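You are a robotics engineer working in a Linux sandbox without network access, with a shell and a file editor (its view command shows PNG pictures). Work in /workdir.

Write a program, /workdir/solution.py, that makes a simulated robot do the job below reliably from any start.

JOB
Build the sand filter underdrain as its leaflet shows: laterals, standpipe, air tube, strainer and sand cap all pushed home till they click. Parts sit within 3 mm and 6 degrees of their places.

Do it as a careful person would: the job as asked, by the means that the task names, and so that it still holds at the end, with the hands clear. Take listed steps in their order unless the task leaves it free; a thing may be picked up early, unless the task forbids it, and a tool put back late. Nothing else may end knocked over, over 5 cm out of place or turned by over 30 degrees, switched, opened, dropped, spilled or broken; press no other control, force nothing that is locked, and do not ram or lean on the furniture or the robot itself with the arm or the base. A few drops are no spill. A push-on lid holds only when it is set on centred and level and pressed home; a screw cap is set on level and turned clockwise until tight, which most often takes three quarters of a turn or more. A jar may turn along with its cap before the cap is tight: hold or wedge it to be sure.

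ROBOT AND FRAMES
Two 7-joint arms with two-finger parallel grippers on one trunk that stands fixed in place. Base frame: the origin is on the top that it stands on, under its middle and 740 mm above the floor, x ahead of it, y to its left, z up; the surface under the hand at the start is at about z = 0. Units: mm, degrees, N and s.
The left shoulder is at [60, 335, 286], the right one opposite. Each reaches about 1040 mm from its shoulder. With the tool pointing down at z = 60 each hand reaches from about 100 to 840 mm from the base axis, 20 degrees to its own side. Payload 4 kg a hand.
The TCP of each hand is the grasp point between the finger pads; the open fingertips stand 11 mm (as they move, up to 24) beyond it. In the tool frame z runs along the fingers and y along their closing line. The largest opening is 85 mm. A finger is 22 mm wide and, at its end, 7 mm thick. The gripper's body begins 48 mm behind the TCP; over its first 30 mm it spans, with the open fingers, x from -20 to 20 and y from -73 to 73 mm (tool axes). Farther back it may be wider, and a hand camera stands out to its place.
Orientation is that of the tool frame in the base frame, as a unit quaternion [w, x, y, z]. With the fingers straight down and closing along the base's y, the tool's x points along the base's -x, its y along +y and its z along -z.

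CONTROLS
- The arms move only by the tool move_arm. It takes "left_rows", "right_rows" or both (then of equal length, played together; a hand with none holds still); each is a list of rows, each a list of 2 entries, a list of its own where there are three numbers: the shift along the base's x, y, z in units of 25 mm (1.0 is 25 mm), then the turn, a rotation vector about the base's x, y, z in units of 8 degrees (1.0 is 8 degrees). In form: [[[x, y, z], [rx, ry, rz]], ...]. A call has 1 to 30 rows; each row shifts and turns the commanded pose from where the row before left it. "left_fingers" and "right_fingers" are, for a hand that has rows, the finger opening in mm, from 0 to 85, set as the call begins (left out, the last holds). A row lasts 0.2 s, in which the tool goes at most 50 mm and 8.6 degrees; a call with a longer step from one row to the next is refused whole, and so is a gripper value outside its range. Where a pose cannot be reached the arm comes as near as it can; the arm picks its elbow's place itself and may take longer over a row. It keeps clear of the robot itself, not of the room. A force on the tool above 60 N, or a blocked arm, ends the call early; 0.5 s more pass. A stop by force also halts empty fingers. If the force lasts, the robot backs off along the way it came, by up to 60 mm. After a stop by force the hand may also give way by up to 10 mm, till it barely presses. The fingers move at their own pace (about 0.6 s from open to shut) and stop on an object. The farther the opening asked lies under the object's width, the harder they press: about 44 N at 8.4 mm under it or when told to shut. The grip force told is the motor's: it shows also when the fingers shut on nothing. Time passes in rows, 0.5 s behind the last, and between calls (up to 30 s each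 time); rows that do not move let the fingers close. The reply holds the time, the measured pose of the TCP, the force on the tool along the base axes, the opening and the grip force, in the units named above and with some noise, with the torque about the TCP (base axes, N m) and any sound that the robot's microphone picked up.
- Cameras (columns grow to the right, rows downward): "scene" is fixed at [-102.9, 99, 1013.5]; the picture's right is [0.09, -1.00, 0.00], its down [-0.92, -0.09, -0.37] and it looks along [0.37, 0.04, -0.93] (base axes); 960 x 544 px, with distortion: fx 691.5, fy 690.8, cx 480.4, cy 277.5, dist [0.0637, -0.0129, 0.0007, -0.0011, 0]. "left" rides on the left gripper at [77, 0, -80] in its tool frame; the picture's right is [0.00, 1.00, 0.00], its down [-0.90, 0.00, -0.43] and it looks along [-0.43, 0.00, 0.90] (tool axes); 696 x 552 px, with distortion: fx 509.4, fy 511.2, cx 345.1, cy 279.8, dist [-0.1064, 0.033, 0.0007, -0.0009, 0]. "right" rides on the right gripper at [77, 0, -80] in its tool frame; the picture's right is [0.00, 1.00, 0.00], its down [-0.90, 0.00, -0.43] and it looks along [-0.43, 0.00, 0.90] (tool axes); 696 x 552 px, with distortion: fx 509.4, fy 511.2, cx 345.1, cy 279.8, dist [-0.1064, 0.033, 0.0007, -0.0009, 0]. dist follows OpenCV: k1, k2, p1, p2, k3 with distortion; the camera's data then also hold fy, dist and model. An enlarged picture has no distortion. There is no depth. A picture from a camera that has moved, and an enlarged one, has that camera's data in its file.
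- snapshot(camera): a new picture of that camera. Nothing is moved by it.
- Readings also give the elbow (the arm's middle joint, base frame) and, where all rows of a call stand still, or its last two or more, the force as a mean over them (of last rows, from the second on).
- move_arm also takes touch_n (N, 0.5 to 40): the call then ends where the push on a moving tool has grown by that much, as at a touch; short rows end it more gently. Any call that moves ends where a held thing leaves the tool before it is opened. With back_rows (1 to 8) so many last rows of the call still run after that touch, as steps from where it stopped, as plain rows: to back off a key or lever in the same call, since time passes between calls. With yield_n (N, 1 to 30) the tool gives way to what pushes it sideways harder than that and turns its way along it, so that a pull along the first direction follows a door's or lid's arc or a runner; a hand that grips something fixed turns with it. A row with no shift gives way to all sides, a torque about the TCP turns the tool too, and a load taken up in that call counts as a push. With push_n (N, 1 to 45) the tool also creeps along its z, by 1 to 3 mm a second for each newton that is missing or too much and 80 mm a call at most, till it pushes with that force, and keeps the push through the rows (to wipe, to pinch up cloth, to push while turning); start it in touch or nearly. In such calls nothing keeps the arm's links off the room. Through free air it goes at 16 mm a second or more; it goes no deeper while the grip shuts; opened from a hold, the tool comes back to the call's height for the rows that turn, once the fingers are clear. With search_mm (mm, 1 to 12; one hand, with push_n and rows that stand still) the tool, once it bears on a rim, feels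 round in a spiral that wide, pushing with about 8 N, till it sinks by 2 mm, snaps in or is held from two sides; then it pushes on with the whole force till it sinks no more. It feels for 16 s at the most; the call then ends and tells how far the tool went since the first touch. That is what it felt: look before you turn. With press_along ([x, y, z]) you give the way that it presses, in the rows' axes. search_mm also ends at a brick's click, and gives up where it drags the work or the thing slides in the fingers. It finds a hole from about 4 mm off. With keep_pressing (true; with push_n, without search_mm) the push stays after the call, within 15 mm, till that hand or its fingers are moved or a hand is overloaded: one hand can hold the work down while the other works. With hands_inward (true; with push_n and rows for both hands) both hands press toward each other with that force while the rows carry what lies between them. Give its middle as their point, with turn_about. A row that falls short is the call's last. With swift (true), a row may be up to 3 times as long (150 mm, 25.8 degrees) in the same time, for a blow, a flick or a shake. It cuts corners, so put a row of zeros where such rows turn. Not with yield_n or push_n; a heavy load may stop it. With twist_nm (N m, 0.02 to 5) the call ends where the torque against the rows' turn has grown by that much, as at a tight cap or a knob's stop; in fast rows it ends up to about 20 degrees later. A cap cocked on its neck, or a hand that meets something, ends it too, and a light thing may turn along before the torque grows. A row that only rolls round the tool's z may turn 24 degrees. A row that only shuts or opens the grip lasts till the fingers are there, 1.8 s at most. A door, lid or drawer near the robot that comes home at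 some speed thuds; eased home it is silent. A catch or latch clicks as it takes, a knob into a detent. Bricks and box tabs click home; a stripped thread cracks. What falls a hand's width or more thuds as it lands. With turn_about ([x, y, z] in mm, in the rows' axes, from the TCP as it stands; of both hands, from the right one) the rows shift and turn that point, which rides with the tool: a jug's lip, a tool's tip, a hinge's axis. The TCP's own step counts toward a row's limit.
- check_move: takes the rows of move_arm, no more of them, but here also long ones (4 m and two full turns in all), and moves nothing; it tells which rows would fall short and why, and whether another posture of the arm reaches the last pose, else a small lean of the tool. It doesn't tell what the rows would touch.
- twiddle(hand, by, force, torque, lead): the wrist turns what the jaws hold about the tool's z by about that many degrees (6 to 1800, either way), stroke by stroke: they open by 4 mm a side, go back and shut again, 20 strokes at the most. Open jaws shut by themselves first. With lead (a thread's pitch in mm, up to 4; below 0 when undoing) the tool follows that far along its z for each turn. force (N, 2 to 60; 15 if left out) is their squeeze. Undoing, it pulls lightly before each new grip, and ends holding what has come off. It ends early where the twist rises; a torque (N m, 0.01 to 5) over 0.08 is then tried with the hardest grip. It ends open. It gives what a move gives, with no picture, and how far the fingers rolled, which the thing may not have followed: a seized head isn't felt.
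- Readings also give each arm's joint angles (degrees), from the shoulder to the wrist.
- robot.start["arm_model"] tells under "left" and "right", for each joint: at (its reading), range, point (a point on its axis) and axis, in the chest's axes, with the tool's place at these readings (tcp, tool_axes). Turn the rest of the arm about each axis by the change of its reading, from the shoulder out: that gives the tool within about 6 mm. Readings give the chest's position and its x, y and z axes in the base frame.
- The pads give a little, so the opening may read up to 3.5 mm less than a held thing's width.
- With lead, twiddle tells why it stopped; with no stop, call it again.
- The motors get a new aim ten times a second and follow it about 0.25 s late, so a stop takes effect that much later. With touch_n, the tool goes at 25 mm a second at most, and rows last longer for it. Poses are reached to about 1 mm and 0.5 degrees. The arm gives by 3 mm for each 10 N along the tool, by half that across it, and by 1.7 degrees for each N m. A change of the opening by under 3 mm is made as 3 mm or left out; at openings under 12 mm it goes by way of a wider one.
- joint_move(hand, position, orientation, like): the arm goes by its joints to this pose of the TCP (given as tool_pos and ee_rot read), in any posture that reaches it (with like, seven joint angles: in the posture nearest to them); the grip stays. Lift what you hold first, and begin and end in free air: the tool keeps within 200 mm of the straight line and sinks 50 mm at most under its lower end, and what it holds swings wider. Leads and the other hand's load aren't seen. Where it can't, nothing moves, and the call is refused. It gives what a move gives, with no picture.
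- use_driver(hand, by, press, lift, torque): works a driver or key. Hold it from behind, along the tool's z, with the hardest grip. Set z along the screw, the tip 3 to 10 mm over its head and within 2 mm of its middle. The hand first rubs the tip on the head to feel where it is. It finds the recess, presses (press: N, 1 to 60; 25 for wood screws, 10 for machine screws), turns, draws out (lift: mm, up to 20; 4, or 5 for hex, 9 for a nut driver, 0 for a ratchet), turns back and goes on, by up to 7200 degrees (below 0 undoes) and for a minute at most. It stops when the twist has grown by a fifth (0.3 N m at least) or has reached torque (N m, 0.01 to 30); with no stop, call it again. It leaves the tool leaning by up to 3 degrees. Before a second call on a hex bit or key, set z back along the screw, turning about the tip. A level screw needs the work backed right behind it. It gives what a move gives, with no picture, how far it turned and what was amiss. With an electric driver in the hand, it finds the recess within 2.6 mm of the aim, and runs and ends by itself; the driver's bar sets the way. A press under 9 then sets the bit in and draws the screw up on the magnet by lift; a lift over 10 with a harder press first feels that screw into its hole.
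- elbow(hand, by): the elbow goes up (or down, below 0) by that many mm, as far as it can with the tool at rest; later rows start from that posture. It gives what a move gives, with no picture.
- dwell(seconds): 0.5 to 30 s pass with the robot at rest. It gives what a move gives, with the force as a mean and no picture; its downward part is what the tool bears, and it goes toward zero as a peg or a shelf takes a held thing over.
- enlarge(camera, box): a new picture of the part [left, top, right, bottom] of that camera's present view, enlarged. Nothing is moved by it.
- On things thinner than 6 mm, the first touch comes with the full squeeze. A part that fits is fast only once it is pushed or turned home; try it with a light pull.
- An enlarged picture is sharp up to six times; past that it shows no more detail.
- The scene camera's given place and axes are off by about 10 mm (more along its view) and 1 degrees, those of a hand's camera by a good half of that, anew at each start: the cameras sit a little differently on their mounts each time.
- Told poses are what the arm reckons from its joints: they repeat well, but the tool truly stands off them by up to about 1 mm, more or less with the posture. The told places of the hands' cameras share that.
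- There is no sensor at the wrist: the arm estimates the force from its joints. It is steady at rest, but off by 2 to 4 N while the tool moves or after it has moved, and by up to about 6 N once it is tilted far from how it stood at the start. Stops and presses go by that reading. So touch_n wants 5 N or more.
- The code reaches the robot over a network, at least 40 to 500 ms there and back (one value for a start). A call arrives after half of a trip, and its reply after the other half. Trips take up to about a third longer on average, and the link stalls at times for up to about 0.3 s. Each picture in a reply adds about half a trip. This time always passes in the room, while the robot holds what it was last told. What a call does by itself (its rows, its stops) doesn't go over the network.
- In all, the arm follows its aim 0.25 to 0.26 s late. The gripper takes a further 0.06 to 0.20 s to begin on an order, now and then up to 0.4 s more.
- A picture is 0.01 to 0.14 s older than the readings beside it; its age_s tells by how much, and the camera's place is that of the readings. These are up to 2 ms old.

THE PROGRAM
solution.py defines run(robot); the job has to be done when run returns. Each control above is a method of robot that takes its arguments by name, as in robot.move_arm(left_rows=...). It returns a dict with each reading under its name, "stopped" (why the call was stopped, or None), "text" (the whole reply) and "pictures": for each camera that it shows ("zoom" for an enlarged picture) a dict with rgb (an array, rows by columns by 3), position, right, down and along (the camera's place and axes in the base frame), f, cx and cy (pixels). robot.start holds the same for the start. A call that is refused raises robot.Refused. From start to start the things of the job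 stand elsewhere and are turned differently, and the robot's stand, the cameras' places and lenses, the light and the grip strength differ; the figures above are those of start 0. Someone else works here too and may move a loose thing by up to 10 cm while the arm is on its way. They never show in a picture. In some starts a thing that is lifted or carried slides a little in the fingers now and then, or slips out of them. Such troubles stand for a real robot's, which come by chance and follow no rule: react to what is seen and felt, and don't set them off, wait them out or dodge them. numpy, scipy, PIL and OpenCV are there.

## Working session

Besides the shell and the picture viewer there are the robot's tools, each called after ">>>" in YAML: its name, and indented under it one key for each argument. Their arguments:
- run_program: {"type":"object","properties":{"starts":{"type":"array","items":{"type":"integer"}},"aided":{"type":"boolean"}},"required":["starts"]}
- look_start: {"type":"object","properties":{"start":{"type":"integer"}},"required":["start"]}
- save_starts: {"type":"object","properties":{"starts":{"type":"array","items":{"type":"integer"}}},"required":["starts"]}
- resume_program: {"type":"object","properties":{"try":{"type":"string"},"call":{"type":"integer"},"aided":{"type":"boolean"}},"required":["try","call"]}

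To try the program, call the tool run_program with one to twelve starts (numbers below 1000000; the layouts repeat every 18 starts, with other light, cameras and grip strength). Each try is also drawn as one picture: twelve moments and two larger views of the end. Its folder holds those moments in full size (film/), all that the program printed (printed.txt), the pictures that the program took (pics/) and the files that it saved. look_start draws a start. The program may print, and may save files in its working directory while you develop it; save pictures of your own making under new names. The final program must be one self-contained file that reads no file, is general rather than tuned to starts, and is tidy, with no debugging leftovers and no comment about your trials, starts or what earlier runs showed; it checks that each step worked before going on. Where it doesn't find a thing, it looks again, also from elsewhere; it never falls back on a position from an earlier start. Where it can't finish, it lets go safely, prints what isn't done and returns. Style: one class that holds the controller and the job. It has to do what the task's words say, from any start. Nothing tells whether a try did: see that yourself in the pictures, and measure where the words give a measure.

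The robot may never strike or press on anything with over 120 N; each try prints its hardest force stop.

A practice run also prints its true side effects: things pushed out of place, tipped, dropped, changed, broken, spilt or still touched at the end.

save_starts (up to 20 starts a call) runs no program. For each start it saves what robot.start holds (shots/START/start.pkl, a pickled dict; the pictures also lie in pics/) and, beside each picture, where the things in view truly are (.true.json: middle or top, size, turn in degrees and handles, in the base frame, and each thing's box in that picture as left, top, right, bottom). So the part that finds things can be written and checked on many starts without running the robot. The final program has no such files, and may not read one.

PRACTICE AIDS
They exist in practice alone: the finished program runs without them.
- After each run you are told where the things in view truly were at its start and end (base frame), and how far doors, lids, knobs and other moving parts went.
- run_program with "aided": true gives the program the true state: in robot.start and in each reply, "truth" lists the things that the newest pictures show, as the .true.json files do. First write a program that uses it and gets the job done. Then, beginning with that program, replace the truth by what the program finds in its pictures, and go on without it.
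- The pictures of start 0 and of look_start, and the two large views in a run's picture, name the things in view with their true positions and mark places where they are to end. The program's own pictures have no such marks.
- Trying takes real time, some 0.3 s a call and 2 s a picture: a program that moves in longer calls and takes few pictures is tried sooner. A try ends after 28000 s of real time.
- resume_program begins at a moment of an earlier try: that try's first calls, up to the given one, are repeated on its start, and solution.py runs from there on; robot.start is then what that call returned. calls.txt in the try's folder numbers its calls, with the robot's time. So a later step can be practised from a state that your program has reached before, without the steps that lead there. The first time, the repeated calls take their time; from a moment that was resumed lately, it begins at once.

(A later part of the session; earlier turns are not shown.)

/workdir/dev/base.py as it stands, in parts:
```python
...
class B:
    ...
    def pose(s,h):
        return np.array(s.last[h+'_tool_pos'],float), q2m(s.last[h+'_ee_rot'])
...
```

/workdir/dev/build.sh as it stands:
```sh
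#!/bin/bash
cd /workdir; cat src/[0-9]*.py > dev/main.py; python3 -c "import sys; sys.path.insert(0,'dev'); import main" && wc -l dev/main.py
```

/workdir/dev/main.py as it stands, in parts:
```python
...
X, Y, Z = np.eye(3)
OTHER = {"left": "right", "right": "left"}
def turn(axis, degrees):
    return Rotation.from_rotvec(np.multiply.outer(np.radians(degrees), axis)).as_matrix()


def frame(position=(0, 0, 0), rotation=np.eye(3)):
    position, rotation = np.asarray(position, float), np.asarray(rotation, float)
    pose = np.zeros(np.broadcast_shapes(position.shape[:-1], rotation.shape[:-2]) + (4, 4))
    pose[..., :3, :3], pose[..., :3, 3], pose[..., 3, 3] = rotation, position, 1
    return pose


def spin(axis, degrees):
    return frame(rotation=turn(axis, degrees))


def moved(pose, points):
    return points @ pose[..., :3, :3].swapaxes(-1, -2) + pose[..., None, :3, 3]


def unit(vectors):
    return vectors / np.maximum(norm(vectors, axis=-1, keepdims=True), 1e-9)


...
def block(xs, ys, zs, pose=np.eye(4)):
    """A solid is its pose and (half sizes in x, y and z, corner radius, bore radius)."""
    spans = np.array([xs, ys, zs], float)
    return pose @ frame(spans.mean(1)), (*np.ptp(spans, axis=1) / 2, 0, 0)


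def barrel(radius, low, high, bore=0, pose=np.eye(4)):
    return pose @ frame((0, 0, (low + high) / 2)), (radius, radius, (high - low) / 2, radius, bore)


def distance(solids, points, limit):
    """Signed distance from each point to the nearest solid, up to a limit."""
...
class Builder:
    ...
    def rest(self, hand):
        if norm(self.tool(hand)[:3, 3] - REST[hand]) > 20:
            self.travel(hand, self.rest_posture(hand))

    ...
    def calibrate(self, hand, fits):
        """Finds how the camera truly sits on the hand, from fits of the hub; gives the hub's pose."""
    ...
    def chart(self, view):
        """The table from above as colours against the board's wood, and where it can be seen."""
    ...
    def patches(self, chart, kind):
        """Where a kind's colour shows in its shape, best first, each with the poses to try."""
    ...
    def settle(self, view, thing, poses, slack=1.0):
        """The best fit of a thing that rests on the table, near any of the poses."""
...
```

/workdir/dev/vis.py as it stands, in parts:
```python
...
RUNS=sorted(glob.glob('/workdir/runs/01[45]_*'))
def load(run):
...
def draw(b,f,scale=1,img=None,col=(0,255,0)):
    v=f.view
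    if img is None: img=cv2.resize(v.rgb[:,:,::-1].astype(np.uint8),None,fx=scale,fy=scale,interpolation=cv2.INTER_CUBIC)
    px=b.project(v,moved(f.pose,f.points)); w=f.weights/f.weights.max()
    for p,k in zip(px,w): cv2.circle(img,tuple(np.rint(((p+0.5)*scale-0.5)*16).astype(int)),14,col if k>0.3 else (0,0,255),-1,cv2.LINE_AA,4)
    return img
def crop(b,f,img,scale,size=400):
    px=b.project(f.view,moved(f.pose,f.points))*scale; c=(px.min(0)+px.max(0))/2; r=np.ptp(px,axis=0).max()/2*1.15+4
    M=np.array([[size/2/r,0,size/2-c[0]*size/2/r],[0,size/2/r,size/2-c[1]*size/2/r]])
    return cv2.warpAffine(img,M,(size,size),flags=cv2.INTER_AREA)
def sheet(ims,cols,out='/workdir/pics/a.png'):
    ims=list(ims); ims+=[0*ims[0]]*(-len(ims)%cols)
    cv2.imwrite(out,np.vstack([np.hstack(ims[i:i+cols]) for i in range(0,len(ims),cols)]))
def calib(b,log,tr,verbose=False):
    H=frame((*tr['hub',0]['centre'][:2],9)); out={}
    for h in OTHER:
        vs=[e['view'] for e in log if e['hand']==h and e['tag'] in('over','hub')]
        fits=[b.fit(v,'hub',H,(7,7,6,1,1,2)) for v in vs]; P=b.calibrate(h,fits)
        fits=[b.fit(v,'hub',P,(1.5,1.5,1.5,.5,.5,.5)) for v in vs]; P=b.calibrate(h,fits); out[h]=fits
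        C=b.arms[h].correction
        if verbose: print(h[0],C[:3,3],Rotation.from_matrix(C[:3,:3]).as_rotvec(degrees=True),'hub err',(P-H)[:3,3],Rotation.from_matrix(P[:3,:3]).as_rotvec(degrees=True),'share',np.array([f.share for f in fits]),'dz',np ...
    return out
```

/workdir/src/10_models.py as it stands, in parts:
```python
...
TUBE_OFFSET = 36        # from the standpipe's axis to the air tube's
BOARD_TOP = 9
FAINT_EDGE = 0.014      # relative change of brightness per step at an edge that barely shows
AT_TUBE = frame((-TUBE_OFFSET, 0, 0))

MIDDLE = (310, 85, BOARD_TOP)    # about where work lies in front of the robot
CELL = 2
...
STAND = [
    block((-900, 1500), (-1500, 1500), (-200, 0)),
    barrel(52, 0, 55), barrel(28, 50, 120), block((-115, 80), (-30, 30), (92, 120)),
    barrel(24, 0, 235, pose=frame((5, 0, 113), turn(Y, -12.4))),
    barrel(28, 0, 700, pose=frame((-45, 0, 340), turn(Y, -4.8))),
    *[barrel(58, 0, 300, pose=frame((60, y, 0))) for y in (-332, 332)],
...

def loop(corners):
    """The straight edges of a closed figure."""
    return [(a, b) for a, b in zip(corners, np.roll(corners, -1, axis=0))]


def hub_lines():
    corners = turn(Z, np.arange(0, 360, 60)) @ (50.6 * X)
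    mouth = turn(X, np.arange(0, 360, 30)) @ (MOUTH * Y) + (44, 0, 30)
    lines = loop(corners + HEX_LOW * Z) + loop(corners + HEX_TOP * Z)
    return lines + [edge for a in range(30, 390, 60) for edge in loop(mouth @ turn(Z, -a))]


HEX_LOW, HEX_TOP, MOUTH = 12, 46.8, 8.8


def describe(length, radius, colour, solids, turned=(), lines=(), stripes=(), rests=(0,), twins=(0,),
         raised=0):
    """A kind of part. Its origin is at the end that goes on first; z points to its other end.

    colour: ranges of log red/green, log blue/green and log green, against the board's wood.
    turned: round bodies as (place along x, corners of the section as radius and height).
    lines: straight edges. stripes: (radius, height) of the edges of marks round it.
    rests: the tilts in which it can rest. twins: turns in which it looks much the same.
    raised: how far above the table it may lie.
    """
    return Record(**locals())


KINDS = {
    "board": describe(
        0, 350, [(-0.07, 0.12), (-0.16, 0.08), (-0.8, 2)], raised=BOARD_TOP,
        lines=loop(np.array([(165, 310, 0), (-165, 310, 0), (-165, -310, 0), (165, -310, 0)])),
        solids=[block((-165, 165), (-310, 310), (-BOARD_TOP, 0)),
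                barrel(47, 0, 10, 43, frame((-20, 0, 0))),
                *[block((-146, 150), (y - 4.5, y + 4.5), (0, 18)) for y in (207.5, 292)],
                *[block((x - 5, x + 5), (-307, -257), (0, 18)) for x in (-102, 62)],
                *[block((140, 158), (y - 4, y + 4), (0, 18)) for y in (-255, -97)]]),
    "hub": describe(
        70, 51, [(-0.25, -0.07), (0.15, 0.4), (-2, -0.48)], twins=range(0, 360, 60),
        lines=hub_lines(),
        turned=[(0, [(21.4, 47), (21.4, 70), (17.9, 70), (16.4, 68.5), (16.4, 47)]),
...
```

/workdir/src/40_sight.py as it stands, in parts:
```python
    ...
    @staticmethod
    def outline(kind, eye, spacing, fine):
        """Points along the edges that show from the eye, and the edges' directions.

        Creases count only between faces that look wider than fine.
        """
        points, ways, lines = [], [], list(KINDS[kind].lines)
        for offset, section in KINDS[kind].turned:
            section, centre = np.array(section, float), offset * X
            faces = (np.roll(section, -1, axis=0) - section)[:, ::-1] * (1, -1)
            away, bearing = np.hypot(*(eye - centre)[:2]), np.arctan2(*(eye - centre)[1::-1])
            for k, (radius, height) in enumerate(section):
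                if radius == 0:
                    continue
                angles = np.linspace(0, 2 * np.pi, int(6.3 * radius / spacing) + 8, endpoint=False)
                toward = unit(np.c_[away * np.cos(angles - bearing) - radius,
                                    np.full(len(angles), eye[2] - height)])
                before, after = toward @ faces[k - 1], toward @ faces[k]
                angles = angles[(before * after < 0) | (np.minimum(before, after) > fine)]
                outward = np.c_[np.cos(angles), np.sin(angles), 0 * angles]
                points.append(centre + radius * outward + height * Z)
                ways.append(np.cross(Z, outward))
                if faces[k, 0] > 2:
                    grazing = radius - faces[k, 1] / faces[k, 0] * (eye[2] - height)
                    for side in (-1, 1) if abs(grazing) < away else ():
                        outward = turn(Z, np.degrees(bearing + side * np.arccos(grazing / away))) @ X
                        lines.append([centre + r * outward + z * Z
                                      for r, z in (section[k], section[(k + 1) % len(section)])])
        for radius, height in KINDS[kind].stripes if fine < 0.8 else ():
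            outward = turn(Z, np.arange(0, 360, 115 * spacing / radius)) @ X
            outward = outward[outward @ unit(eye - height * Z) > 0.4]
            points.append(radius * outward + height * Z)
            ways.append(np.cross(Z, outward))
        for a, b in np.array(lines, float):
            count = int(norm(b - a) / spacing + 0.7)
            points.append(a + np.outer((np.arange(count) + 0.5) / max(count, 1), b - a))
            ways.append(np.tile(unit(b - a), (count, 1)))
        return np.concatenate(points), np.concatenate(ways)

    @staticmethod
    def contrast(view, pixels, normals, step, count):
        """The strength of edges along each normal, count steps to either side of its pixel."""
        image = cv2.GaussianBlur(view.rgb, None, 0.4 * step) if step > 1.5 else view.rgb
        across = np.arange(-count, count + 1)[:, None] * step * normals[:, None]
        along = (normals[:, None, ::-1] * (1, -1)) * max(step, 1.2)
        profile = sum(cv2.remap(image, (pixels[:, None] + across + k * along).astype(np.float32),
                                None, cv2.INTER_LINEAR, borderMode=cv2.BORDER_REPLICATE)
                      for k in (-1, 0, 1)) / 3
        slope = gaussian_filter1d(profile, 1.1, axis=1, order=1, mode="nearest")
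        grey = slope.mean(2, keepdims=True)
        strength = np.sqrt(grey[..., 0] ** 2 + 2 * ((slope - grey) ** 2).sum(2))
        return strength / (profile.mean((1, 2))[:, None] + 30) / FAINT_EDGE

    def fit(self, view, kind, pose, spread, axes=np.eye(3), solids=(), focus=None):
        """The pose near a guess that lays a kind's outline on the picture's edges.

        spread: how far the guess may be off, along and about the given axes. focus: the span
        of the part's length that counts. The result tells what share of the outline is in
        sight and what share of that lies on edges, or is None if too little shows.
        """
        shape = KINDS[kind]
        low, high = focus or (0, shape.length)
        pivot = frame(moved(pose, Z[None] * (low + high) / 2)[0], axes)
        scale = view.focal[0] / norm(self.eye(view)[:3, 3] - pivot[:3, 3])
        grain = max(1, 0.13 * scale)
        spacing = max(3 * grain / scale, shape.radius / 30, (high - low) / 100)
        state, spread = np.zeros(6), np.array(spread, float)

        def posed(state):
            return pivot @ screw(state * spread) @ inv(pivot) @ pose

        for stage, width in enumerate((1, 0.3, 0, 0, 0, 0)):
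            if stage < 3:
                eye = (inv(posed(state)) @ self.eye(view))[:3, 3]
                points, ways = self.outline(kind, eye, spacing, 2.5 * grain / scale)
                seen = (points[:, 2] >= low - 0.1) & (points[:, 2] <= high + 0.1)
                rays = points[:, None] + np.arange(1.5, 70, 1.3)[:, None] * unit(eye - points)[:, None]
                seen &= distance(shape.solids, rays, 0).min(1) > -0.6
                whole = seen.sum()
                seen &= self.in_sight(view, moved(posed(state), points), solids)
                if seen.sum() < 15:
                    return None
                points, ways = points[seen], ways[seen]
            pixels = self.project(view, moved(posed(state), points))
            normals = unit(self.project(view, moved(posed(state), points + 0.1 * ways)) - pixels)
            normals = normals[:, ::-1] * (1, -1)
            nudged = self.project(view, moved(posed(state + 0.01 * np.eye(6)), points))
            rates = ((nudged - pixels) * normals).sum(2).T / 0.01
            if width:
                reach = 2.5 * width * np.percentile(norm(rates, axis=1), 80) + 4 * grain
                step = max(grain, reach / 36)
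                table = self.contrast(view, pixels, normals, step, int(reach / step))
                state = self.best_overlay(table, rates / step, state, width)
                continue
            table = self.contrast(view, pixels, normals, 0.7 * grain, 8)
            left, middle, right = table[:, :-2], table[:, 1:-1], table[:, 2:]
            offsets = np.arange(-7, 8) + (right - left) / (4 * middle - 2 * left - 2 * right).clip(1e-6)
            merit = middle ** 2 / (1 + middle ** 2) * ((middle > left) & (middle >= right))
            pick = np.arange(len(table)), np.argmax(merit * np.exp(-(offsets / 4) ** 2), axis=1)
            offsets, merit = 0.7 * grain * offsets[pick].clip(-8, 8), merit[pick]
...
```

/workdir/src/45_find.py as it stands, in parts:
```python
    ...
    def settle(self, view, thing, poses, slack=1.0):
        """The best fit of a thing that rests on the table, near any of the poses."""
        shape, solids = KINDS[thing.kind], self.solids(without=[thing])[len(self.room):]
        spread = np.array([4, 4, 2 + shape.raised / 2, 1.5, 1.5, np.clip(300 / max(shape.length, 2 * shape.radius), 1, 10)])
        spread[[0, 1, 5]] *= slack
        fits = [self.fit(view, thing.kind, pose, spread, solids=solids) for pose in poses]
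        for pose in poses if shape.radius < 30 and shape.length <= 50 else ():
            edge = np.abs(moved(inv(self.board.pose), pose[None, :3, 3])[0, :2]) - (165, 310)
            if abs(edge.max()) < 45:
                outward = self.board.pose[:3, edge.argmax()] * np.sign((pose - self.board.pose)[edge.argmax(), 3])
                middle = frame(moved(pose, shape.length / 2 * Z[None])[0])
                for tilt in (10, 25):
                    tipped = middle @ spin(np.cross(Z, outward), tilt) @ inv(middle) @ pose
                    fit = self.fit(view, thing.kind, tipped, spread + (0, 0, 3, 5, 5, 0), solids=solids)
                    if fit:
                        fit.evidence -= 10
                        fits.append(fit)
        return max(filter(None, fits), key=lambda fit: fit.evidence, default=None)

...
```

```bash
cd /workdir; cp -r src src_v0; python3 - <<'E'
import re
s=open('src/10_models.py').read()
head=s[:s.index('def loop(corners):')]
new=head+'''def loop(corners):
    """The straight edges of a closed figure."""
    return list(zip(corners, np.roll(corners, -1, axis=0)))


def hub_lines():
    corners = turn(Z, np.arange(0, 360, 60)) @ (50.6 * X)
    mouth = turn(X, np.arange(0, 360, 30)) @ (8.8 * Y) + (44, 0, 30)
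    lines = loop(corners + 13 * Z) + loop(corners + 46.3 * Z)
    return lines + [edge for a in BRANCHES for edge in loop(mouth @ turn(Z, -a))]


def beside(leans, sinks, places, flip=0):
    """Grips from a part's side, as (penalty, pose of the fingertips); the first are the best.

    The hand leans back from the leading end. The pads' foremost corner lies at a place along
    the part, and sinks that far past its axis.
    """
    return [(8 * i + 15 * j + 10 * k, frame((sink, 0, place), turn(Y, 90 + lean))
             @ frame(np.copysign(11, lean) * X, turn(Z, flip)))
            for i, lean in enumerate(leans) for j, sink in enumerate(sinks)
            for k, place in enumerate(places)]


def behind(leans, low, rolls=(0,), flips=(0,)):
    """Grips over a part's rear end, with the pads reaching down to that height on it."""
    return [(8 * i + 5 * j + 10 * k, spin(Z, roll) @ frame((-11 if lean == 90 else -3, 0, low),
             turn(Y, 90 + lean)) @ frame(-11 * X, turn(Z, flip)))
            for i, lean in enumerate(leans) for j, roll in enumerate(rolls)
            for k, flip in enumerate(flips)]


def describe(length, radius, colour, solids, turned=(), lines=(), stripes=(), rests=(0,),
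             twins=(0,), raised=0, width=0, grips=(), turning_grips=(), seats=(), depth=0,
             clicks=True):
    """A kind of part. Its origin is at the end that goes on first; z points to its other end.

    colour: ranges of log red/green, log blue/green and log green, against the board's wood.
    turned: round bodies as (place along x, corners of the section as radius and height).
    lines: straight edges. stripes: (radius, height) of the edges of marks round it.
    rests: the tilts in which it can rest. twins: turns in which it looks much the same.
    raised: how far above the table it may lie. width: what the fingers span.
    grips: those that it can be fitted with. turning_grips: others, to lay it over with.
    seats: its places in the hub's frame. depth: how far it slides from first touch to home.
    """
    return Record(**locals(), members=None)


KINDS = {
    "board": describe(
        0, 350, [(-0.07, 0.12), (-0.16, 0.08), (-0.8, 2)], raised=BOARD_TOP,
        lines=loop(np.array([(165, 310, 0), (-165, 310, 0), (-165, -310, 0), (165, -310, 0)])),
        solids=[block((-165, 165), (-310, 310), (-BOARD_TOP, 0)),
                barrel(47, 0, 10, 43, frame((-20, 0, 0))),
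                *[block((-146, 150), (y - 4.5, y + 4.5), (0, 18)) for y in (207.5, 292)],
                *[block((x - 5, x + 5), (-307, -257), (0, 18)) for x in (-102, 62)],
                *[block((140, 158), (y - 4, y + 4), (0, 18)) for y in (-255, -97)]]),
    "hub": describe(
        70, 51, [(-0.25, -0.07), (0.15, 0.4), (-2, -0.48)], twins=range(0, 360, 60),
        lines=hub_lines(),
        turned=[(0, [(21.5, 46.3), (21.5, 70), (17.9, 70), (16.4, 68.5), (16.4, 46.3)]),
                (-TUBE_OFFSET, [(8, 46.3), (8, 62.8), (5.5, 62.8), (4.2, 61.5), (4.2, 46.3)])],
        solids=[*[block((-25.3, 25.3), (-43.8, 43.8), (13, 46.3), spin(Z, a)) for a in (0, 60, 120)],
                barrel(42, 0, 20), barrel(21.5, 40, 70, 16.4), barrel(8, 40, 62.8, 4.2, AT_TUBE)]),
    "lateral": describe(
        124, 14, WHITE, rests=[90], twins=[0, 180], raised=4,
        turned=[(0, [(0, 0), (6.7, 0), (8, 1.3), (8, 14), (14, 14), (14, 20), (12.5, 20),
                     (12.5, 120), (9.5, 124), (0, 124)])],
        solids=[barrel(8, 0, 20), barrel(14, 14, 20), barrel(12.5, 14, 124)],
        width=25, grips=beside((45, 35, 55, 25), (14, 9), (62,)),
        turning_grips=beside((0,), (9,), (75,)) + beside((0,), (9,), (75,), 180),
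        seats=[spin(Z, a) @ frame((30, 0, 30), turn(Y, 90)) for a in BRANCHES], depth=14),
    "standpipe": describe(
        240, 19.5, [(-0.24, -0.07), (0.19, 0.38), (-0.7, 0.15)], rests=[90], twins=[0, 180], raised=3,
        turned=[(0, [(13.5, 0), (14.8, 0), (16, 1.25), (16, 150), (19.5, 150), (19.5, 154),
                     (16, 154), (16, 238.75), (14.8, 240), (13.5, 240)])],
        solids=[barrel(16, 0, 240, 13.5), barrel(19.5, 150, 154)],
        width=32, grips=beside((45, 35, 25), (16, 11), (90,)),
        turning_grips=beside((0,), (11,), (130,)) + beside((0,), (11,), (130,), 180),
        seats=[frame(50 * Z)], depth=20),
    "air tube": describe(
        232, 5, [(-2, -0.28), (0.42, 2), (-1, 1)], rests=[90], raised=12,
        turned=[(0, [(0, 0), (3, 0), (4, 1), (4, 231), (3, 232), (0, 232)])],
        solids=[barrel(4, 0, 232)],
        width=8, grips=beside((45, 35, 55, 25, 10), (9, 3), (80,)),
        seats=[AT_TUBE @ frame(46 * Z)], depth=17),
    "brace": describe(
        12, 20.5, [(-0.18, 0.2), (-2, -0.28), (-1.5, 1)],
        turned=[(0, [(17.75, 0), (20.5, 0), (20.5, 12), (17.75, 12), (16.55, 10.8), (16.55, 1.2)]),
                (-TUBE_OFFSET, [(6.1, 0), (8.5, 0), (8.5, 12), (6.1, 12), (4.6, 10.5), (4.6, 1.5)])],
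        solids=[barrel(20.5, 0, 12, 16.55), barrel(8.5, 0, 12, 4.6, AT_TUBE),
                block((-30, -18), (-4, 4), (1, 11))],
        width=41, grips=behind((50,), 2, (180, 160, 200, 140, 220, 40, -40), (180, 0)),
        turning_grips=behind((90,), 2, (0, 30, -30), (0, 180)),
        seats=[frame(204 * Z)], depth=86, clicks=False),
    "basket": describe(
        50, 26.5, WHITE, rests=[0, 90, 180], twins=range(0, 360, 45),
        turned=[(0, [(18, 0), (21, 0), (21, 6), (26.5, 16), (26.5, 48.2), (25.5, 50), (16.65, 50),
                     (16.65, 1.4)])],
        solids=[barrel(21, 0, 50, 16.65), barrel(26.5, 13, 50, 16.65)],
        width=53, grips=behind((90, 70), 26) + beside((50, 40, 60), (16,), (35,)),
        turning_grips=beside((-50,), (16,), (33,), 180),
        seats=[frame(216 * Z)], depth=74, clicks=False),
    "strainer": describe(
        26, 8, WHITE, rests=[90, 0, 180], twins=[0, 180],
        stripes=[(8, z + edge) for z in (12.5, 15.5, 18.5, 21.5) for edge in (-0.25, 0.25)],
        turned=[(0, [(4.2, 12), (4.2, 1.2), (5.6, 0), (8, 0), (8, 24.5), (6.4, 26), (0, 26), (0, 12)])],
        solids=[barrel(8, 0, 26, 4.2), barrel(8, 12, 26)],
        width=16, grips=beside((45, 55, 35), (6,), (17,)) + behind((90,), 12),
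        turning_grips=beside((-50,), (6,), (11,), 180),
        seats=[AT_TUBE @ frame(266 * Z)], depth=12),
    "cap": describe(
        18, 20, [(0.24, 2), (0.04, 2), (-2, 1)], rests=[0, 180, 90], twins=[0, 180],
        turned=[(0, [(16.3, 14), (16.3, 1.3), (17.6, 0), (20, 0), (20, 16.5), (18.5, 18), (0, 18),
                     (0, 14)])],
        solids=[barrel(20, 0, 18, 16.3), barrel(20, 14, 18)],
        width=40, grips=behind((90, 70), 3) + beside((55,), (10,), (11,)),
        turning_grips=beside((-55,), (10,), (7,), 180),
        seats=[frame(276 * Z)], depth=14),
}

Trouble = RuntimeError
'''
new=new.replace("AT_TUBE = frame((-TUBE_OFFSET, 0, 0))\n","AT_TUBE = frame((-TUBE_OFFSET, 0, 0))\nBRANCHES = range(30, 390, 60)\n")
open('src/10_models.py','w').write(new)

s=open('src/40_sight.py').read()
s=s.replace('def outline(kind, eye, spacing, fine):','def outline(shape, eye, spacing, fine):').replace('list(KINDS[kind].lines)','list(shape.lines)').replace('KINDS[kind].turned','shape.turned').replace('KINDS[kind].stripes','shape.stripes')
s=s.replace('''        return np.concatenate(points), np.concatenate(ways)
''','''        points, ways = np.concatenate(points), np.concatenate(ways)
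        rays = points[:, None] + np.arange(1.5, 70, 1.3)[:, None] * unit(eye - points)[:, None]
        shows = distance(shape.solids, rays, 0).min(1) > -0.6
        return points[shows], ways[shows]
''')
s=s.replace('''    def fit(self, view, kind, pose, spread, axes=np.eye(3), solids=(), focus=None):
        """The pose near a guess that lays a kind's outline on the picture's edges.
''','''    def fit(self, view, shape, pose, spread, axes=np.eye(3), solids=(), focus=None):
        """The pose near a guess that lays a shape's outline on the picture's edges.
''').replace('''        shape = KINDS[kind]
        low, high = focus''','''        low, high = focus''')
s=s.replace('''                eye = (inv(posed(state)) @ self.eye(view))[:3, 3]
                points, ways = self.outline(kind, eye, spacing, 2.5 * grain / scale)
                seen = (points[:, 2] >= low - 0.1) & (points[:, 2] <= high + 0.1)
                rays = points[:, None] + np.arange(1.5, 70, 1.3)[:, None] * unit(eye - points)[:, None]
                seen &= distance(shape.solids, rays, 0).min(1) > -0.6
                whole = seen.sum()
''','''                edges = []
                for member, place in shape.members or [(shape, np.eye(4))]:
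                    eye = (inv(posed(state) @ place) @ self.eye(view))[:3, 3]
                    points, ways = self.outline(member, eye, spacing, 2.5 * grain / scale)
                    edges.append((moved(place, points), ways @ place[:3, :3].T))
                points, ways = map(np.concatenate, zip(*edges))
                seen = (points[:, 2] >= low - 0.1) & (points[:, 2] <= high + 0.1)
                whole = seen.sum()
''')
open('src/40_sight.py','w').write(s)
s=open('src/45_find.py').read()
s=s.replace('self.fit(view, thing.kind, ','self.fit(view, shape, ')
open('src/45_find.py','w').write(s)
s=open('dev/vis.py').read()
s=s.replace("b.fit(v,'hub',","b.fit(v,KINDS['hub'],")
open('dev/vis.py','w').write(s)
E
bash dev/build.sh; cd dev; python3 t3.py | tail -1; time python3 t4.py
```

```text
915 dev/main.py
basket lying  p5 [-0.15  0.16 -0.16] p50 [-0.14  0.18  0.29] p95 [-0.12  0.21  0.39] medians [-0.14  0.18  0.22] [-0.13  0.19  0.34]
4 7 boar 0.87 hub 0.84 late 0.65 BAD[ 0.38  6.79 -2.44] 92/90 [0. 1.] late 0.59 BAD[ 0.87  6.26 -1.78] 92/90 [0.01 1.  ] late 0.60 BAD[ 1.03  5.46 -1.36] 92/90 [0.01 1.  ] late 0.69 BAD[ 1.53  4.9  -1.87] 92/90 [0.02 1.  ] late 0.58 BAD[ 0.97  6.08 -2.11] 92/90 [0.01 1.  ] late 0.70 BAD[-0.3   7.95 -4.62] 92/90 [-0.  1.] stan 0.78 air  0.97 brac 0.86 bask 0.80 stra 0.88 cap 0.89
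6 7 boar 0.81 hub 0.83 late 0.62 BAD[-3.81  5.18 -1.99] 92/90 [-0.01  1.  ] late 0.60 BAD[-3.54  6.54 -2.19] 91/90 [-0.01  1.  ] late 0.63 BAD[-3.47  7.37 -0.84] 92/90 [-0.01  1.  ] late 0.66 BAD[-3.25  6.87 -1.85] 92/90 [-0.01  1.  ] late 0.55 BAD[-3.38  6.19 -1.05] 92/90 [-0.01  1.  ] late 0.69 BAD[-3.27  7.8  -0.89] 92/90 [0. 1.] stan 0.73 BAD[ 1.13 -2.53 -3.48] 88/90 [1.   0.03] air  0.98 BAD[ 2.52  1.17 -3.07] 91/90 [-0.01  1.  ] brac 0.84 BAD[-3.07 -1.27 -1.04] 0/0 [0.01 0.  ] bask 0.58 BAD[ 0.43 -2.21  2.56] 90/90 [-0.98  0.22] stra 0.86 cap 0.88
10 7 boar 0.87 hub 0.83 late 0.66 BAD[ 0.71  6.78 -2.25] 92/90 [0. 1.] late 0.61 BAD[ 1.22  6.87 -1.82] 91/90 [0.01 1.  ] late 0.61 BAD[ 1.11  6.98 -2.74] 92/90 [0.01 1.  ] late 0.67 BAD[ 1.65  5.19 -1.91] 89/90 [-0.01 -1.  ] late 0.60 BAD[ 1.7   5.17 -1.64] 92/90 [0.02 1.  ] late 0.71 BAD[ 1.61  4.7  -0.42] 92/90 [0.02 1.  ] stan 0.72 BAD[-4.07 -1.83 -4.07] 87/90 [1.   0.02] air  0.97 BAD[-0.99 -1.74 -2.56] 90/90 [0.01 1.  ] brac 0.79 bask 0.77 stra 0.89 cap 0.96
14 7 boar 0.88 hub 0.84 late 0.64 BAD[-0.37  4.87 -1.74] 93/90 [0. 1.] late 0.61 BAD[-0.2   4.29 -1.6 ] 93/90 [0. 1.] late 0.63 BAD[ 0.07  4.99 -0.95] 92/90 [0.01 1.  ] late 0.72 BAD[ 0.33  4.1  -1.27] 93/90 [0.02 1.  ] late 0.62 BAD[-0.05  1.91 -1.48] 90/90 [-0.01 -1.  ] late 0.52 BAD[  59.23 -200.54   -9.85] 91/90 [-0.01  1.  ] stan 0.74 air  0.97 brac 0.88 bask 0.66 stra 0.86 cap 0.94
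36 8 boar 0.84 hub 0.81 late 0.62 BAD[ 0.31  6.06 -2.37] 93/90 [0. 1.] late 0.56 BAD[ 0.91  6.51 -2.2 ] 92/90 [0.01 1.  ] late 0.64 BAD[ 1.05  5.41 -2.41] 92/90 [0.01 1.  ] late 0.64 BAD[ 1.48  5.27 -2.98] 93/90 [0.02 1.  ] late 0.63 BAD[ 0.57  6.36 -3.89] 93/90 [0.01 1.  ] late 0.69 BAD[ 1.11  4.76 -1.2 ] 92/90 [0.02 1.  ] stan 0.71 BAD[-3.11 -1.87 -3.58] 87/90 [1.   0.02] air  0.93 BAD[-0.14 -1.49 -3.12] 90/90 [0.01 1.  ] brac 0.78 bask 0.71 stra 0.80 cap 0.85
37 9 boar 0.81 hub 0.83 late 0.66 BAD[-3.78  5.92 -1.48] 91/90 [-0.01  1.  ] late 0.61 BAD[-3.43  6.33 -1.95] 92/90 [-0.01  1.  ] late 0.76 BAD[-2.92  2.34 -1.79] 90/90 [-0.01  1.  ] late 0.54 BAD[-3.44  6.28 -1.28] 92/90 [-0.01  1.  ] late 0.60 BAD[-3.29  7.46 -1.54] 91/90 [-0.01  1.  ] late 0.68 BAD[-3.14  7.89 -0.95] 92/90 [0. 1.] stan 0.71 BAD[ 0.81 -2.3  -3.94] 87/90 [1.   0.04] air  0.95 BAD[ 1.96  1.31 -2.77] 90/90 [-0.01  1.  ] brac 0.74 bask 0.73 stra 0.89 cap 0.85
38 8 boar 0.78 hub 0.87 late 0.59 BAD[-2.17  6.06 -1.6 ] 91/90 [-0.  1.] late 0.61 BAD[-2.26  5.71 -1.83] 91/90 [-0.  1.] late 0.61 BAD[-1.79  5.65 -2.03] 92/90 [-0.  1.] late 0.65 BAD[-1.81  5.92 -1.54] 92/90 [-0.  1.] late 0.68 BAD[-1.49  5.9  -1.89] 92/90 [0.01 1.  ] late 0.52 BAD[  57.68 -192.34   -9.74] 91/90 [0.01 1.  ] stan 0.78 air  0.98 brace NONE bask 0.74 stra 0.89 BAD[-1.6  -2.21  1.64] 90/90 [0.7  0.71] cap 0.95
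39 6 boar 0.82 hub 0.82 late 0.62 BAD[-3.05  5.93 -2.06] 92/90 [-0.01  1.  ] late 0.60 BAD[-2.71  6.35 -2.14] 92/90 [-0.  1.] late 0.62 BAD[-2.58  6.74 -1.48] 92/90 [-0.  1.] late 0.56 BAD[-2.67  6.41 -2.04] 92/90 [-0.01  1.  ] late 0.59 BAD[-2.69  6.69 -1.04] 92/90 [0. 1.] late 0.70 BAD[-2.55  6.95 -0.74] 92/90 [0.01 1.  ] stan 0.72 BAD[-0.83 -2.04 -3.27] 88/90 [1.   0.03] air  0.96 brac 0.86 bask 0.67 stra 0.82 cap 0.89
41 8 boar 0.79 hub 0.85 late 0.61 BAD[-2.76  5.58 -1.42] 92/90 [-0.  1.] late 0.60 BAD[-2.98  4.75 -0.91] 91/90 [-0.  1.] late 0.60 BAD[-3.11  5.46 -2.99] 92/90 [-0.01  1.  ] late 0.60 BAD[-2.74  5.75 -1.97] 92/90 [-0.  1.] late 0.69 BAD[-2.49  6.07 -1.73] 92/90 [0. 1.] late 0.52 BAD[  57.39 -191.77   -9.25] 91/90 [-0.  1.] stan 0.77 air  0.98 BAD[ 0.95 -0.76 -2.8 ] 90/90 [-0.01  1.  ] brac 0.87 BAD[-2.51 -3.24 -1.54] 1/0 [0.01 0.  ] bask 0.74 stra 0.84 BAD[-2.32 -2.46  0.51] 89/90 [-0.88 -0.48] cap 0.92
43 7 boar 0.83 hub 0.84 late 0.49 BAD[-1.03  6.09 -2.59] 92/90 [0.01 1.  ] late 0.55 BAD[-0.72  5.49 -2.14] 92/90 [0.01 1.  ] late 0.55 BAD[-0.64  4.47 -1.76] 92/90 [0.01 1.  ] late 0.68 BAD[-0.4   4.25 -0.97] 92/90 [0.02 1.  ] late 0.62 BAD[-1.51  5.72 -3.41] 93/90 [0.01 1.  ] late 0.46 BAD[  52.19 -198.94   -7.6 ] 89/90 [-0.  1.] stan 0.72 BAD[-3.38 -1.5  -2.91] 90/90 [ 1. -0.] air  0.95 BAD[-2.44 -2.   -3.35] 90/90 [0.01 1.  ] brac 0.81 BAD[-3.67 -0.91 -1.24] 0/0 [0. 0.] bask 0.72 stra 0.91 BAD[-3.11 -1.4   0.92] 90/90 [-0.88 -0.47] cap 0.93 BAD[-2.88 -1.46 -1.44] 0/0 [-0.  0.]
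47 7 boar 0.82 hub 0.83 late 0.70 BAD[-4.04 -0.26 -3.53] 90/90 [-0.01  1.  ] late 0.63 BAD[-3.61  5.41 -2.9 ] 92/90 [-0.  1.] late 0.64 BAD[-3.37  5.68 -1.88] 92/90 [-0.01  1.  ] late 0.64 BAD[-2.92  6.03 -2.26] 93/90 [0. 1.] late 0.72 BAD[-3.06  6.58 -1.07] 92/90 [0. 1.] late 0.65 BAD[-3.38  5.78 -1.06] 92/90 [-0.01  1.  ] stan 0.76 air  0.96 brac 0.85 BAD[ 0.21 -3.03 -0.74] 0/0 [0.   0.01] bask 0.73 stra 0.90 cap 0.91
49 7 boar 0.85 hub 0.83 late 0.61 BAD[ 1.74  6.44 -2.86] 88/90 [-0. -1.] late 0.54 BAD[ 1.81  6.03 -2.29] 92/90 [0.01 1.  ] late 0.55 BAD[ 2.08  5.3  -1.73] 92/90 [0.02 1.  ] late 0.57 BAD[ 2.48  4.76 -1.46] 91/90 [0.01 1.  ] late 0.56 BAD[ 1.93  4.41 -0.99] 92/90 [0.02 1.  ] late 0.79 BAD[ 0.48  8.24 -5.6 ] 93/90 [0. 1.] stan 0.75 BAD[-2.34 -1.32 -2.33] 89/90 [ 1.   -0.01] air  0.95 BAD[-0.84 -2.52 -3.29] 90/90 [0.01 1.  ] brac 0.81 bask 0.76 stra 0.81 cap 0.88 BAD[-2.66 -0.87 -1.14] 0/0 [0. 0.]
52 7 boar 0.88 hub 0.85 late 0.66 BAD[ 0.24  8.15 -1.91] 92/90 [0. 1.] late 0.69 BAD[ 0.97  6.25 -1.83] 93/90 [0.02 1.  ] late 0.63 BAD[ 0.33  7.43 -2.61] 93/90 [0.01 1.  ] late 0.71 BAD[ 1.06  6.48 -1.15] 92/90 [0.02 1.  ] late 0.63 BAD[ 0.64  4.04 -1.22] 89/90 [-0.01 -1.  ] late 0.47 BAD[  52.63 -491.73   -9.4 ] 91/90 [ 0.01 -1.  ] stan 0.79 BAD[-2.08 -0.22 -3.56] 89/90 [ 1. -0.] air  0.97 brac 0.86 BAD[-3.    2.07 -1.29] 1/0 [0.01 0.  ] bask 0.78 stra 0.95 cap 0.95
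53 8 boar 0.88 hub 0.84 late 0.67 BAD[-1.65  5.38 -1.59] 91/90 [-0.01  1.  ] late 0.63 BAD[-1.34  6.05 -1.99] 92/90 [-0.  1.] late 0.64 BAD[-1.21  5.91 -0.76] 91/90 [-0.01  1.  ] late 0.78 late 0.66 BAD[-1.33  1.58 -0.27] 90/90 [-0. -1.] late 0.83 stan 0.81 air  0.98 BAD[ 2.68 -0.24 -2.39] 91/90 [-0.  1.] brac 0.86 bask 0.80 stra 0.89 cap 0.90
real	1m42.401s
user	2m26.019s
sys	0m6.556s
```

```bash
cd /workdir/dev; cat > t6.py <<'E'
from vis import *
cal=pickle.load(open('cal.pkl','rb'))
n,b,log,tr=load('/workdir/runs/016_start3')
print([(e['tag']) for e in log])
calib(b,[e for e in log],tr) if False else None
H=frame((*tr['hub',0]['centre'][:2],9)); h='right'
vs=[e['view'] for e in log if e['tag'] in('over','hub')]
fits=[b.fit(v,KINDS['hub'],H,(7,7,6,1,1,2)) for v in vs]; P=b.calibrate(h,fits)
fits=[b.fit(v,KINDS['hub'],P,(1.5,1.5,1.5,.5,.5,.5)) for v in vs]; P=b.calibrate(h,fits)
ims=[]
L=frame(H[:3,3]+(-4,180,18),turn(X,-90))
for i,e in enumerate(log):
    if e['tag'] in('lat0','lat1'):
        for v in (log[i-1]['view'],e['view']):
            f=b.fit(v,KINDS['lateral'],L,(1,1,1,.5,.5,.5)); print(e['tag'],f.share,(f.pose-L)[:3,3],f.pose[:3,2]); ims.append(cv2.resize(draw(b,f,1),(696,552)))
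sheet(ims,2)
E
python3 t6.py
```

```text
['over', 'hub', 'hub', 'hub', 'x', 'hubside', 'x', 'hubside', 'x', 'lat0', 'x', 'lat1', 'x', 'pipe0', 'x', 'pipec', 'x', 'pipe1', 'x', 'tube0']
lat0 0.8095832075739721 [-0.8  -0.62  0.19] [-0.  1.  0.]
lat0 0.8022093348231707 [-0.71 -0.85  0.51] [-0.  1. -0.]
lat1 0.7546529638357985 [-0.21 -0.63  0.54] [-0.  1. -0.]
lat1 0.5956126242645158 [-0.06 -0.73 -0.28] [-0.  1.  0.]
```

View /workdir/pics/a.png

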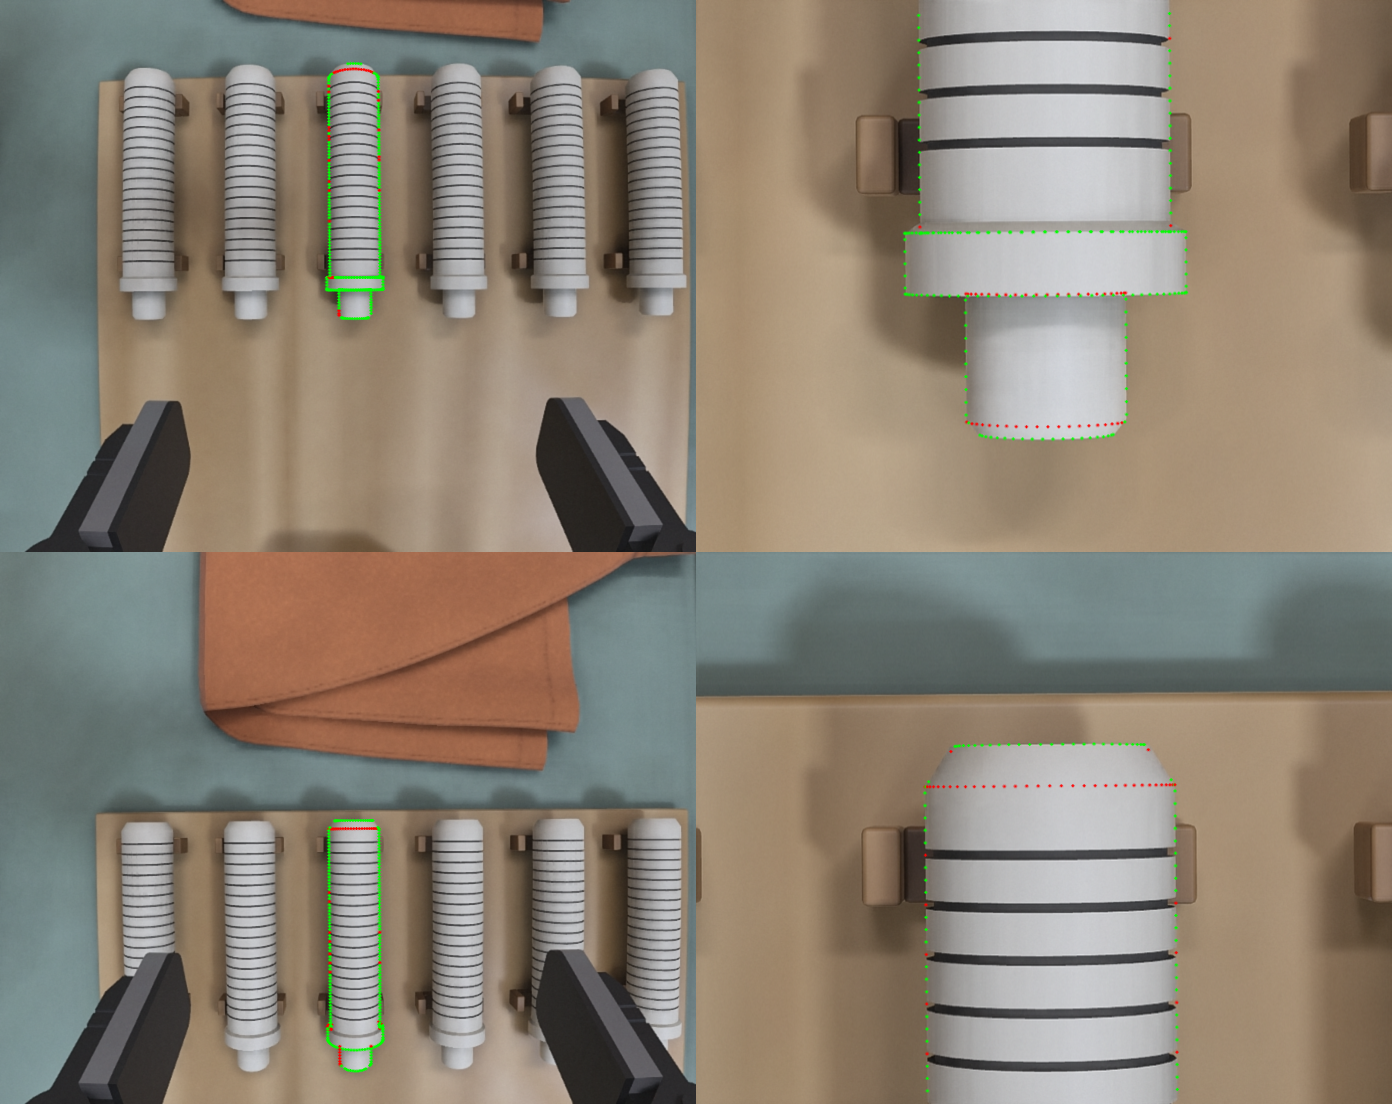

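```bash
cd /workdir; python3 - <<'E'
s=open('src/40_sight.py').read()
s=s.replace('''    def contrast(view, pixels, normals, step, count):
        """The strength of edges along each normal, count steps to either side of its pixel."""
        image = cv2.GaussianBlur(view.rgb, None, 0.4 * step) if step > 1.5 else view.rgb
''','''    def contrast(image, pixels, normals, step, count):
        """The strength of edges along each normal, count steps to either side of its pixel."""
        image = cv2.GaussianBlur(image, None, 0.4 * step) if step > 1.5 else image
''').replace('self.contrast(view, ','self.contrast(image, ')
s=s.replace('''        state, spread = np.zeros(6), np.array(spread, float)
''','''        state, spread, image = np.zeros(6), np.array(spread, float), view.rgb
        if shape.grooves:
            size = 2 * int(0.7 * shape.grooves * scale + 1.5) + 1
            image = cv2.morphologyEx(image, cv2.MORPH_CLOSE, np.ones((size, size)))
''')
s=s.replace('''                angles = angles[(before * after < 0) | (np.minimum(before, after) > fine)]
''','''                sharp = unit(faces[k - 1]) @ unit(faces[k]) < 0.78
                angles = angles[(before * after < 0) | sharp & (np.minimum(before, after) > fine)]
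''')
open('src/40_sight.py','w').write(s)
s=open('src/10_models.py').read()
s=s.replace("clicks=True):","clicks=True, grooves=0):").replace("124, 14, WHITE, rests=[90], twins=[0, 180], raised=4,","124, 14, WHITE, rests=[90], twins=[0, 180], raised=4, grooves=1,")
s=s.replace("    rests: the tilts","    grooves: the width of dark lines on it that are to be overlooked.\n    rests: the tilts")
open('src/10_models.py','w').write(s)
E
bash dev/build.sh; cd dev; cat > t7.py <<'E'
from vis import *
cal=pickle.load(open('cal.pkl','rb')); ims=[]
for run in RUNS[:8]:
    n,b,log,tr=load(run); b.room=list(STAND)
    for h in OTHER: b.arms[h].correction=cal[run][h]
    H=np.array([*tr['hub',0]['centre'][:2],9]); v=log[0]['view']; b.board.pose=frame(H+(20,0,0)); ch=b.chart(v); out=[]
    for k,poses in zip(range(7),b.patches(ch,'lateral')):
        c=moved(poses[0],62*Z[None])[0]-H
        f=b.settle(v,b.things[2],poses)
        if not f: continue
        d=moved(f.pose,62*Z[None])[0]-H
        out.append(f'{c.round()}->{d.round()} {f.share:.2f} {f.pose[1,2]:.0f}')
        if len(ims)<14: ims.append(crop(b,f,draw(b,f,3),3,300))
    print(n,' '.join(out))
sheet(ims,5)
E
python3 t7.py
```

```text
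920 dev/main.py
4 [-56. 245.  18.]->[-56. 247.  13.] 0.62 1 [ -2. 245.  18.]->[ -3. 247.  13.] 0.58 1 [102. 243.  18.]->[102. 246.  14.] 0.51 1 [155. 243.  18.]->[154. 245.  14.] 0.60 1 [ 50. 245.  18.]->[ 49. 246.  13.] 0.54 1 [-108.  251.   18.]->[-109.  247.   11.] 0.61 1 [-56. 243.  18.]->[-56. 247.  13.] 0.62 1
6 [-112.  243.   18.]->[-112.  243.   13.] 0.67 1 [-58. 243.  18.]->[-59. 244.  13.] 0.65 1 [ 97. 245.  18.]->[ 98. 247.  13.] 0.55 1 [ 46. 245.  18.]->[ 45. 245.  13.] 0.69 1 [ -6. 243.  18.]->[ -7. 245.  13.] 0.60 1 [151. 245.  18.]->[150. 246.  14.] 0.62 1 [-112.  241.   18.]->[-112.  243.   13.] 0.67 1
10 [-108.  245.   18.]->[-108.  248.   13.] 0.64 1 [ -2. 245.  18.]->[ -3. 248.  14.] 0.53 1 [-54. 245.  18.]->[-55. 248.  13.] 0.57 1 [ 50. 245.  18.]->[ 50. 247.  15.] 0.56 1 [103. 245.  18.]->[103. 246.  14.] 0.51 1 [153. 243.  18.]->[154. 243.  15.] 0.65 1 [-108.  243.   18.]->[-108.  247.   14.] 0.64 1
14 [-56. 243.  18.]->[-57. 246.  13.] 0.55 1 [ -4. 243.  18.]->[ -4. 246.  13.] 0.55 1 [ 48. 243.  18.]->[ 48. 246.  14.] 0.54 1 [153. 243.  18.]->[153. 244.  15.] 0.64 1 [102. 243.  18.]->[101. 245.  14.] 0.53 1 [-56. 241.  18.]->[-56. 244.  14.] 0.61 1 [ -4. 241.  18.]->[ -4. 244.  14.] 0.60 1
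36 [-108.  245.   18.]->[-108.  248.   13.] 0.58 1 [ 50. 245.  18.]->[ 49. 247.  14.] 0.60 1 [ -2. 245.  18.]->[ -3. 247.  14.] 0.54 1 [101. 245.  18.]->[102. 247.  15.] 0.57 1 [-56. 245.  18.]->[-55. 248.  13.] 0.60 1 [155. 243.  18.]->[154. 246.  15.] 0.60 1 [-108.  243.   18.]->[-108.  248.   14.] 0.58 1
37 [-112.  243.   18.]->[-112.  246.   13.] 0.62 1 [-58. 243.  18.]->[-59. 246.  13.] 0.58 1 [ 97. 243.  18.]->[ 98. 245.  15.] 0.69 1 [ -6. 243.  18.]->[ -7. 244.  14.] 0.59 1 [ 46. 245.  18.]->[ 45. 245.  15.] 0.59 1 [151. 245.  18.]->[150. 247.  15.] 0.57 1 [-112.  241.   18.]->[-112.  246.   13.] 0.63 1
38 [ -6. 243.  18.]->[ -6. 245.  13.] 0.59 1 [-58. 243.  18.]->[-59. 245.  12.] 0.62 1 [ 48. 243.  18.]->[ 47. 245.  12.] 0.63 1 [100. 243.  18.]->[ 99. 243.  15.] 0.64 1 [151. 243.  18.]->[151. 243.  15.] 0.71 1 [-58. 241.  18.]->[-59. 245.  13.] 0.62 1 [ -6. 241.  18.]->[ -6. 245.  13.] 0.58 1
39 [-112.  243.   18.]->[-111.  246.   13.] 0.61 1 [-58. 243.  18.]->[-59. 246.  13.] 0.62 1 [ 46. 243.  18.]->[ 46. 246.  13.] 0.54 1 [ -6. 243.  18.]->[ -6. 246.  13.] 0.50 1 [ 99. 243.  18.]->[ 98. 248.  16.] 0.49 1 [149. 245.  18.]->[151. 246.  14.] 0.59 1 [-112.  241.   18.]->[-111.  244.   13.] 0.65 1
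```

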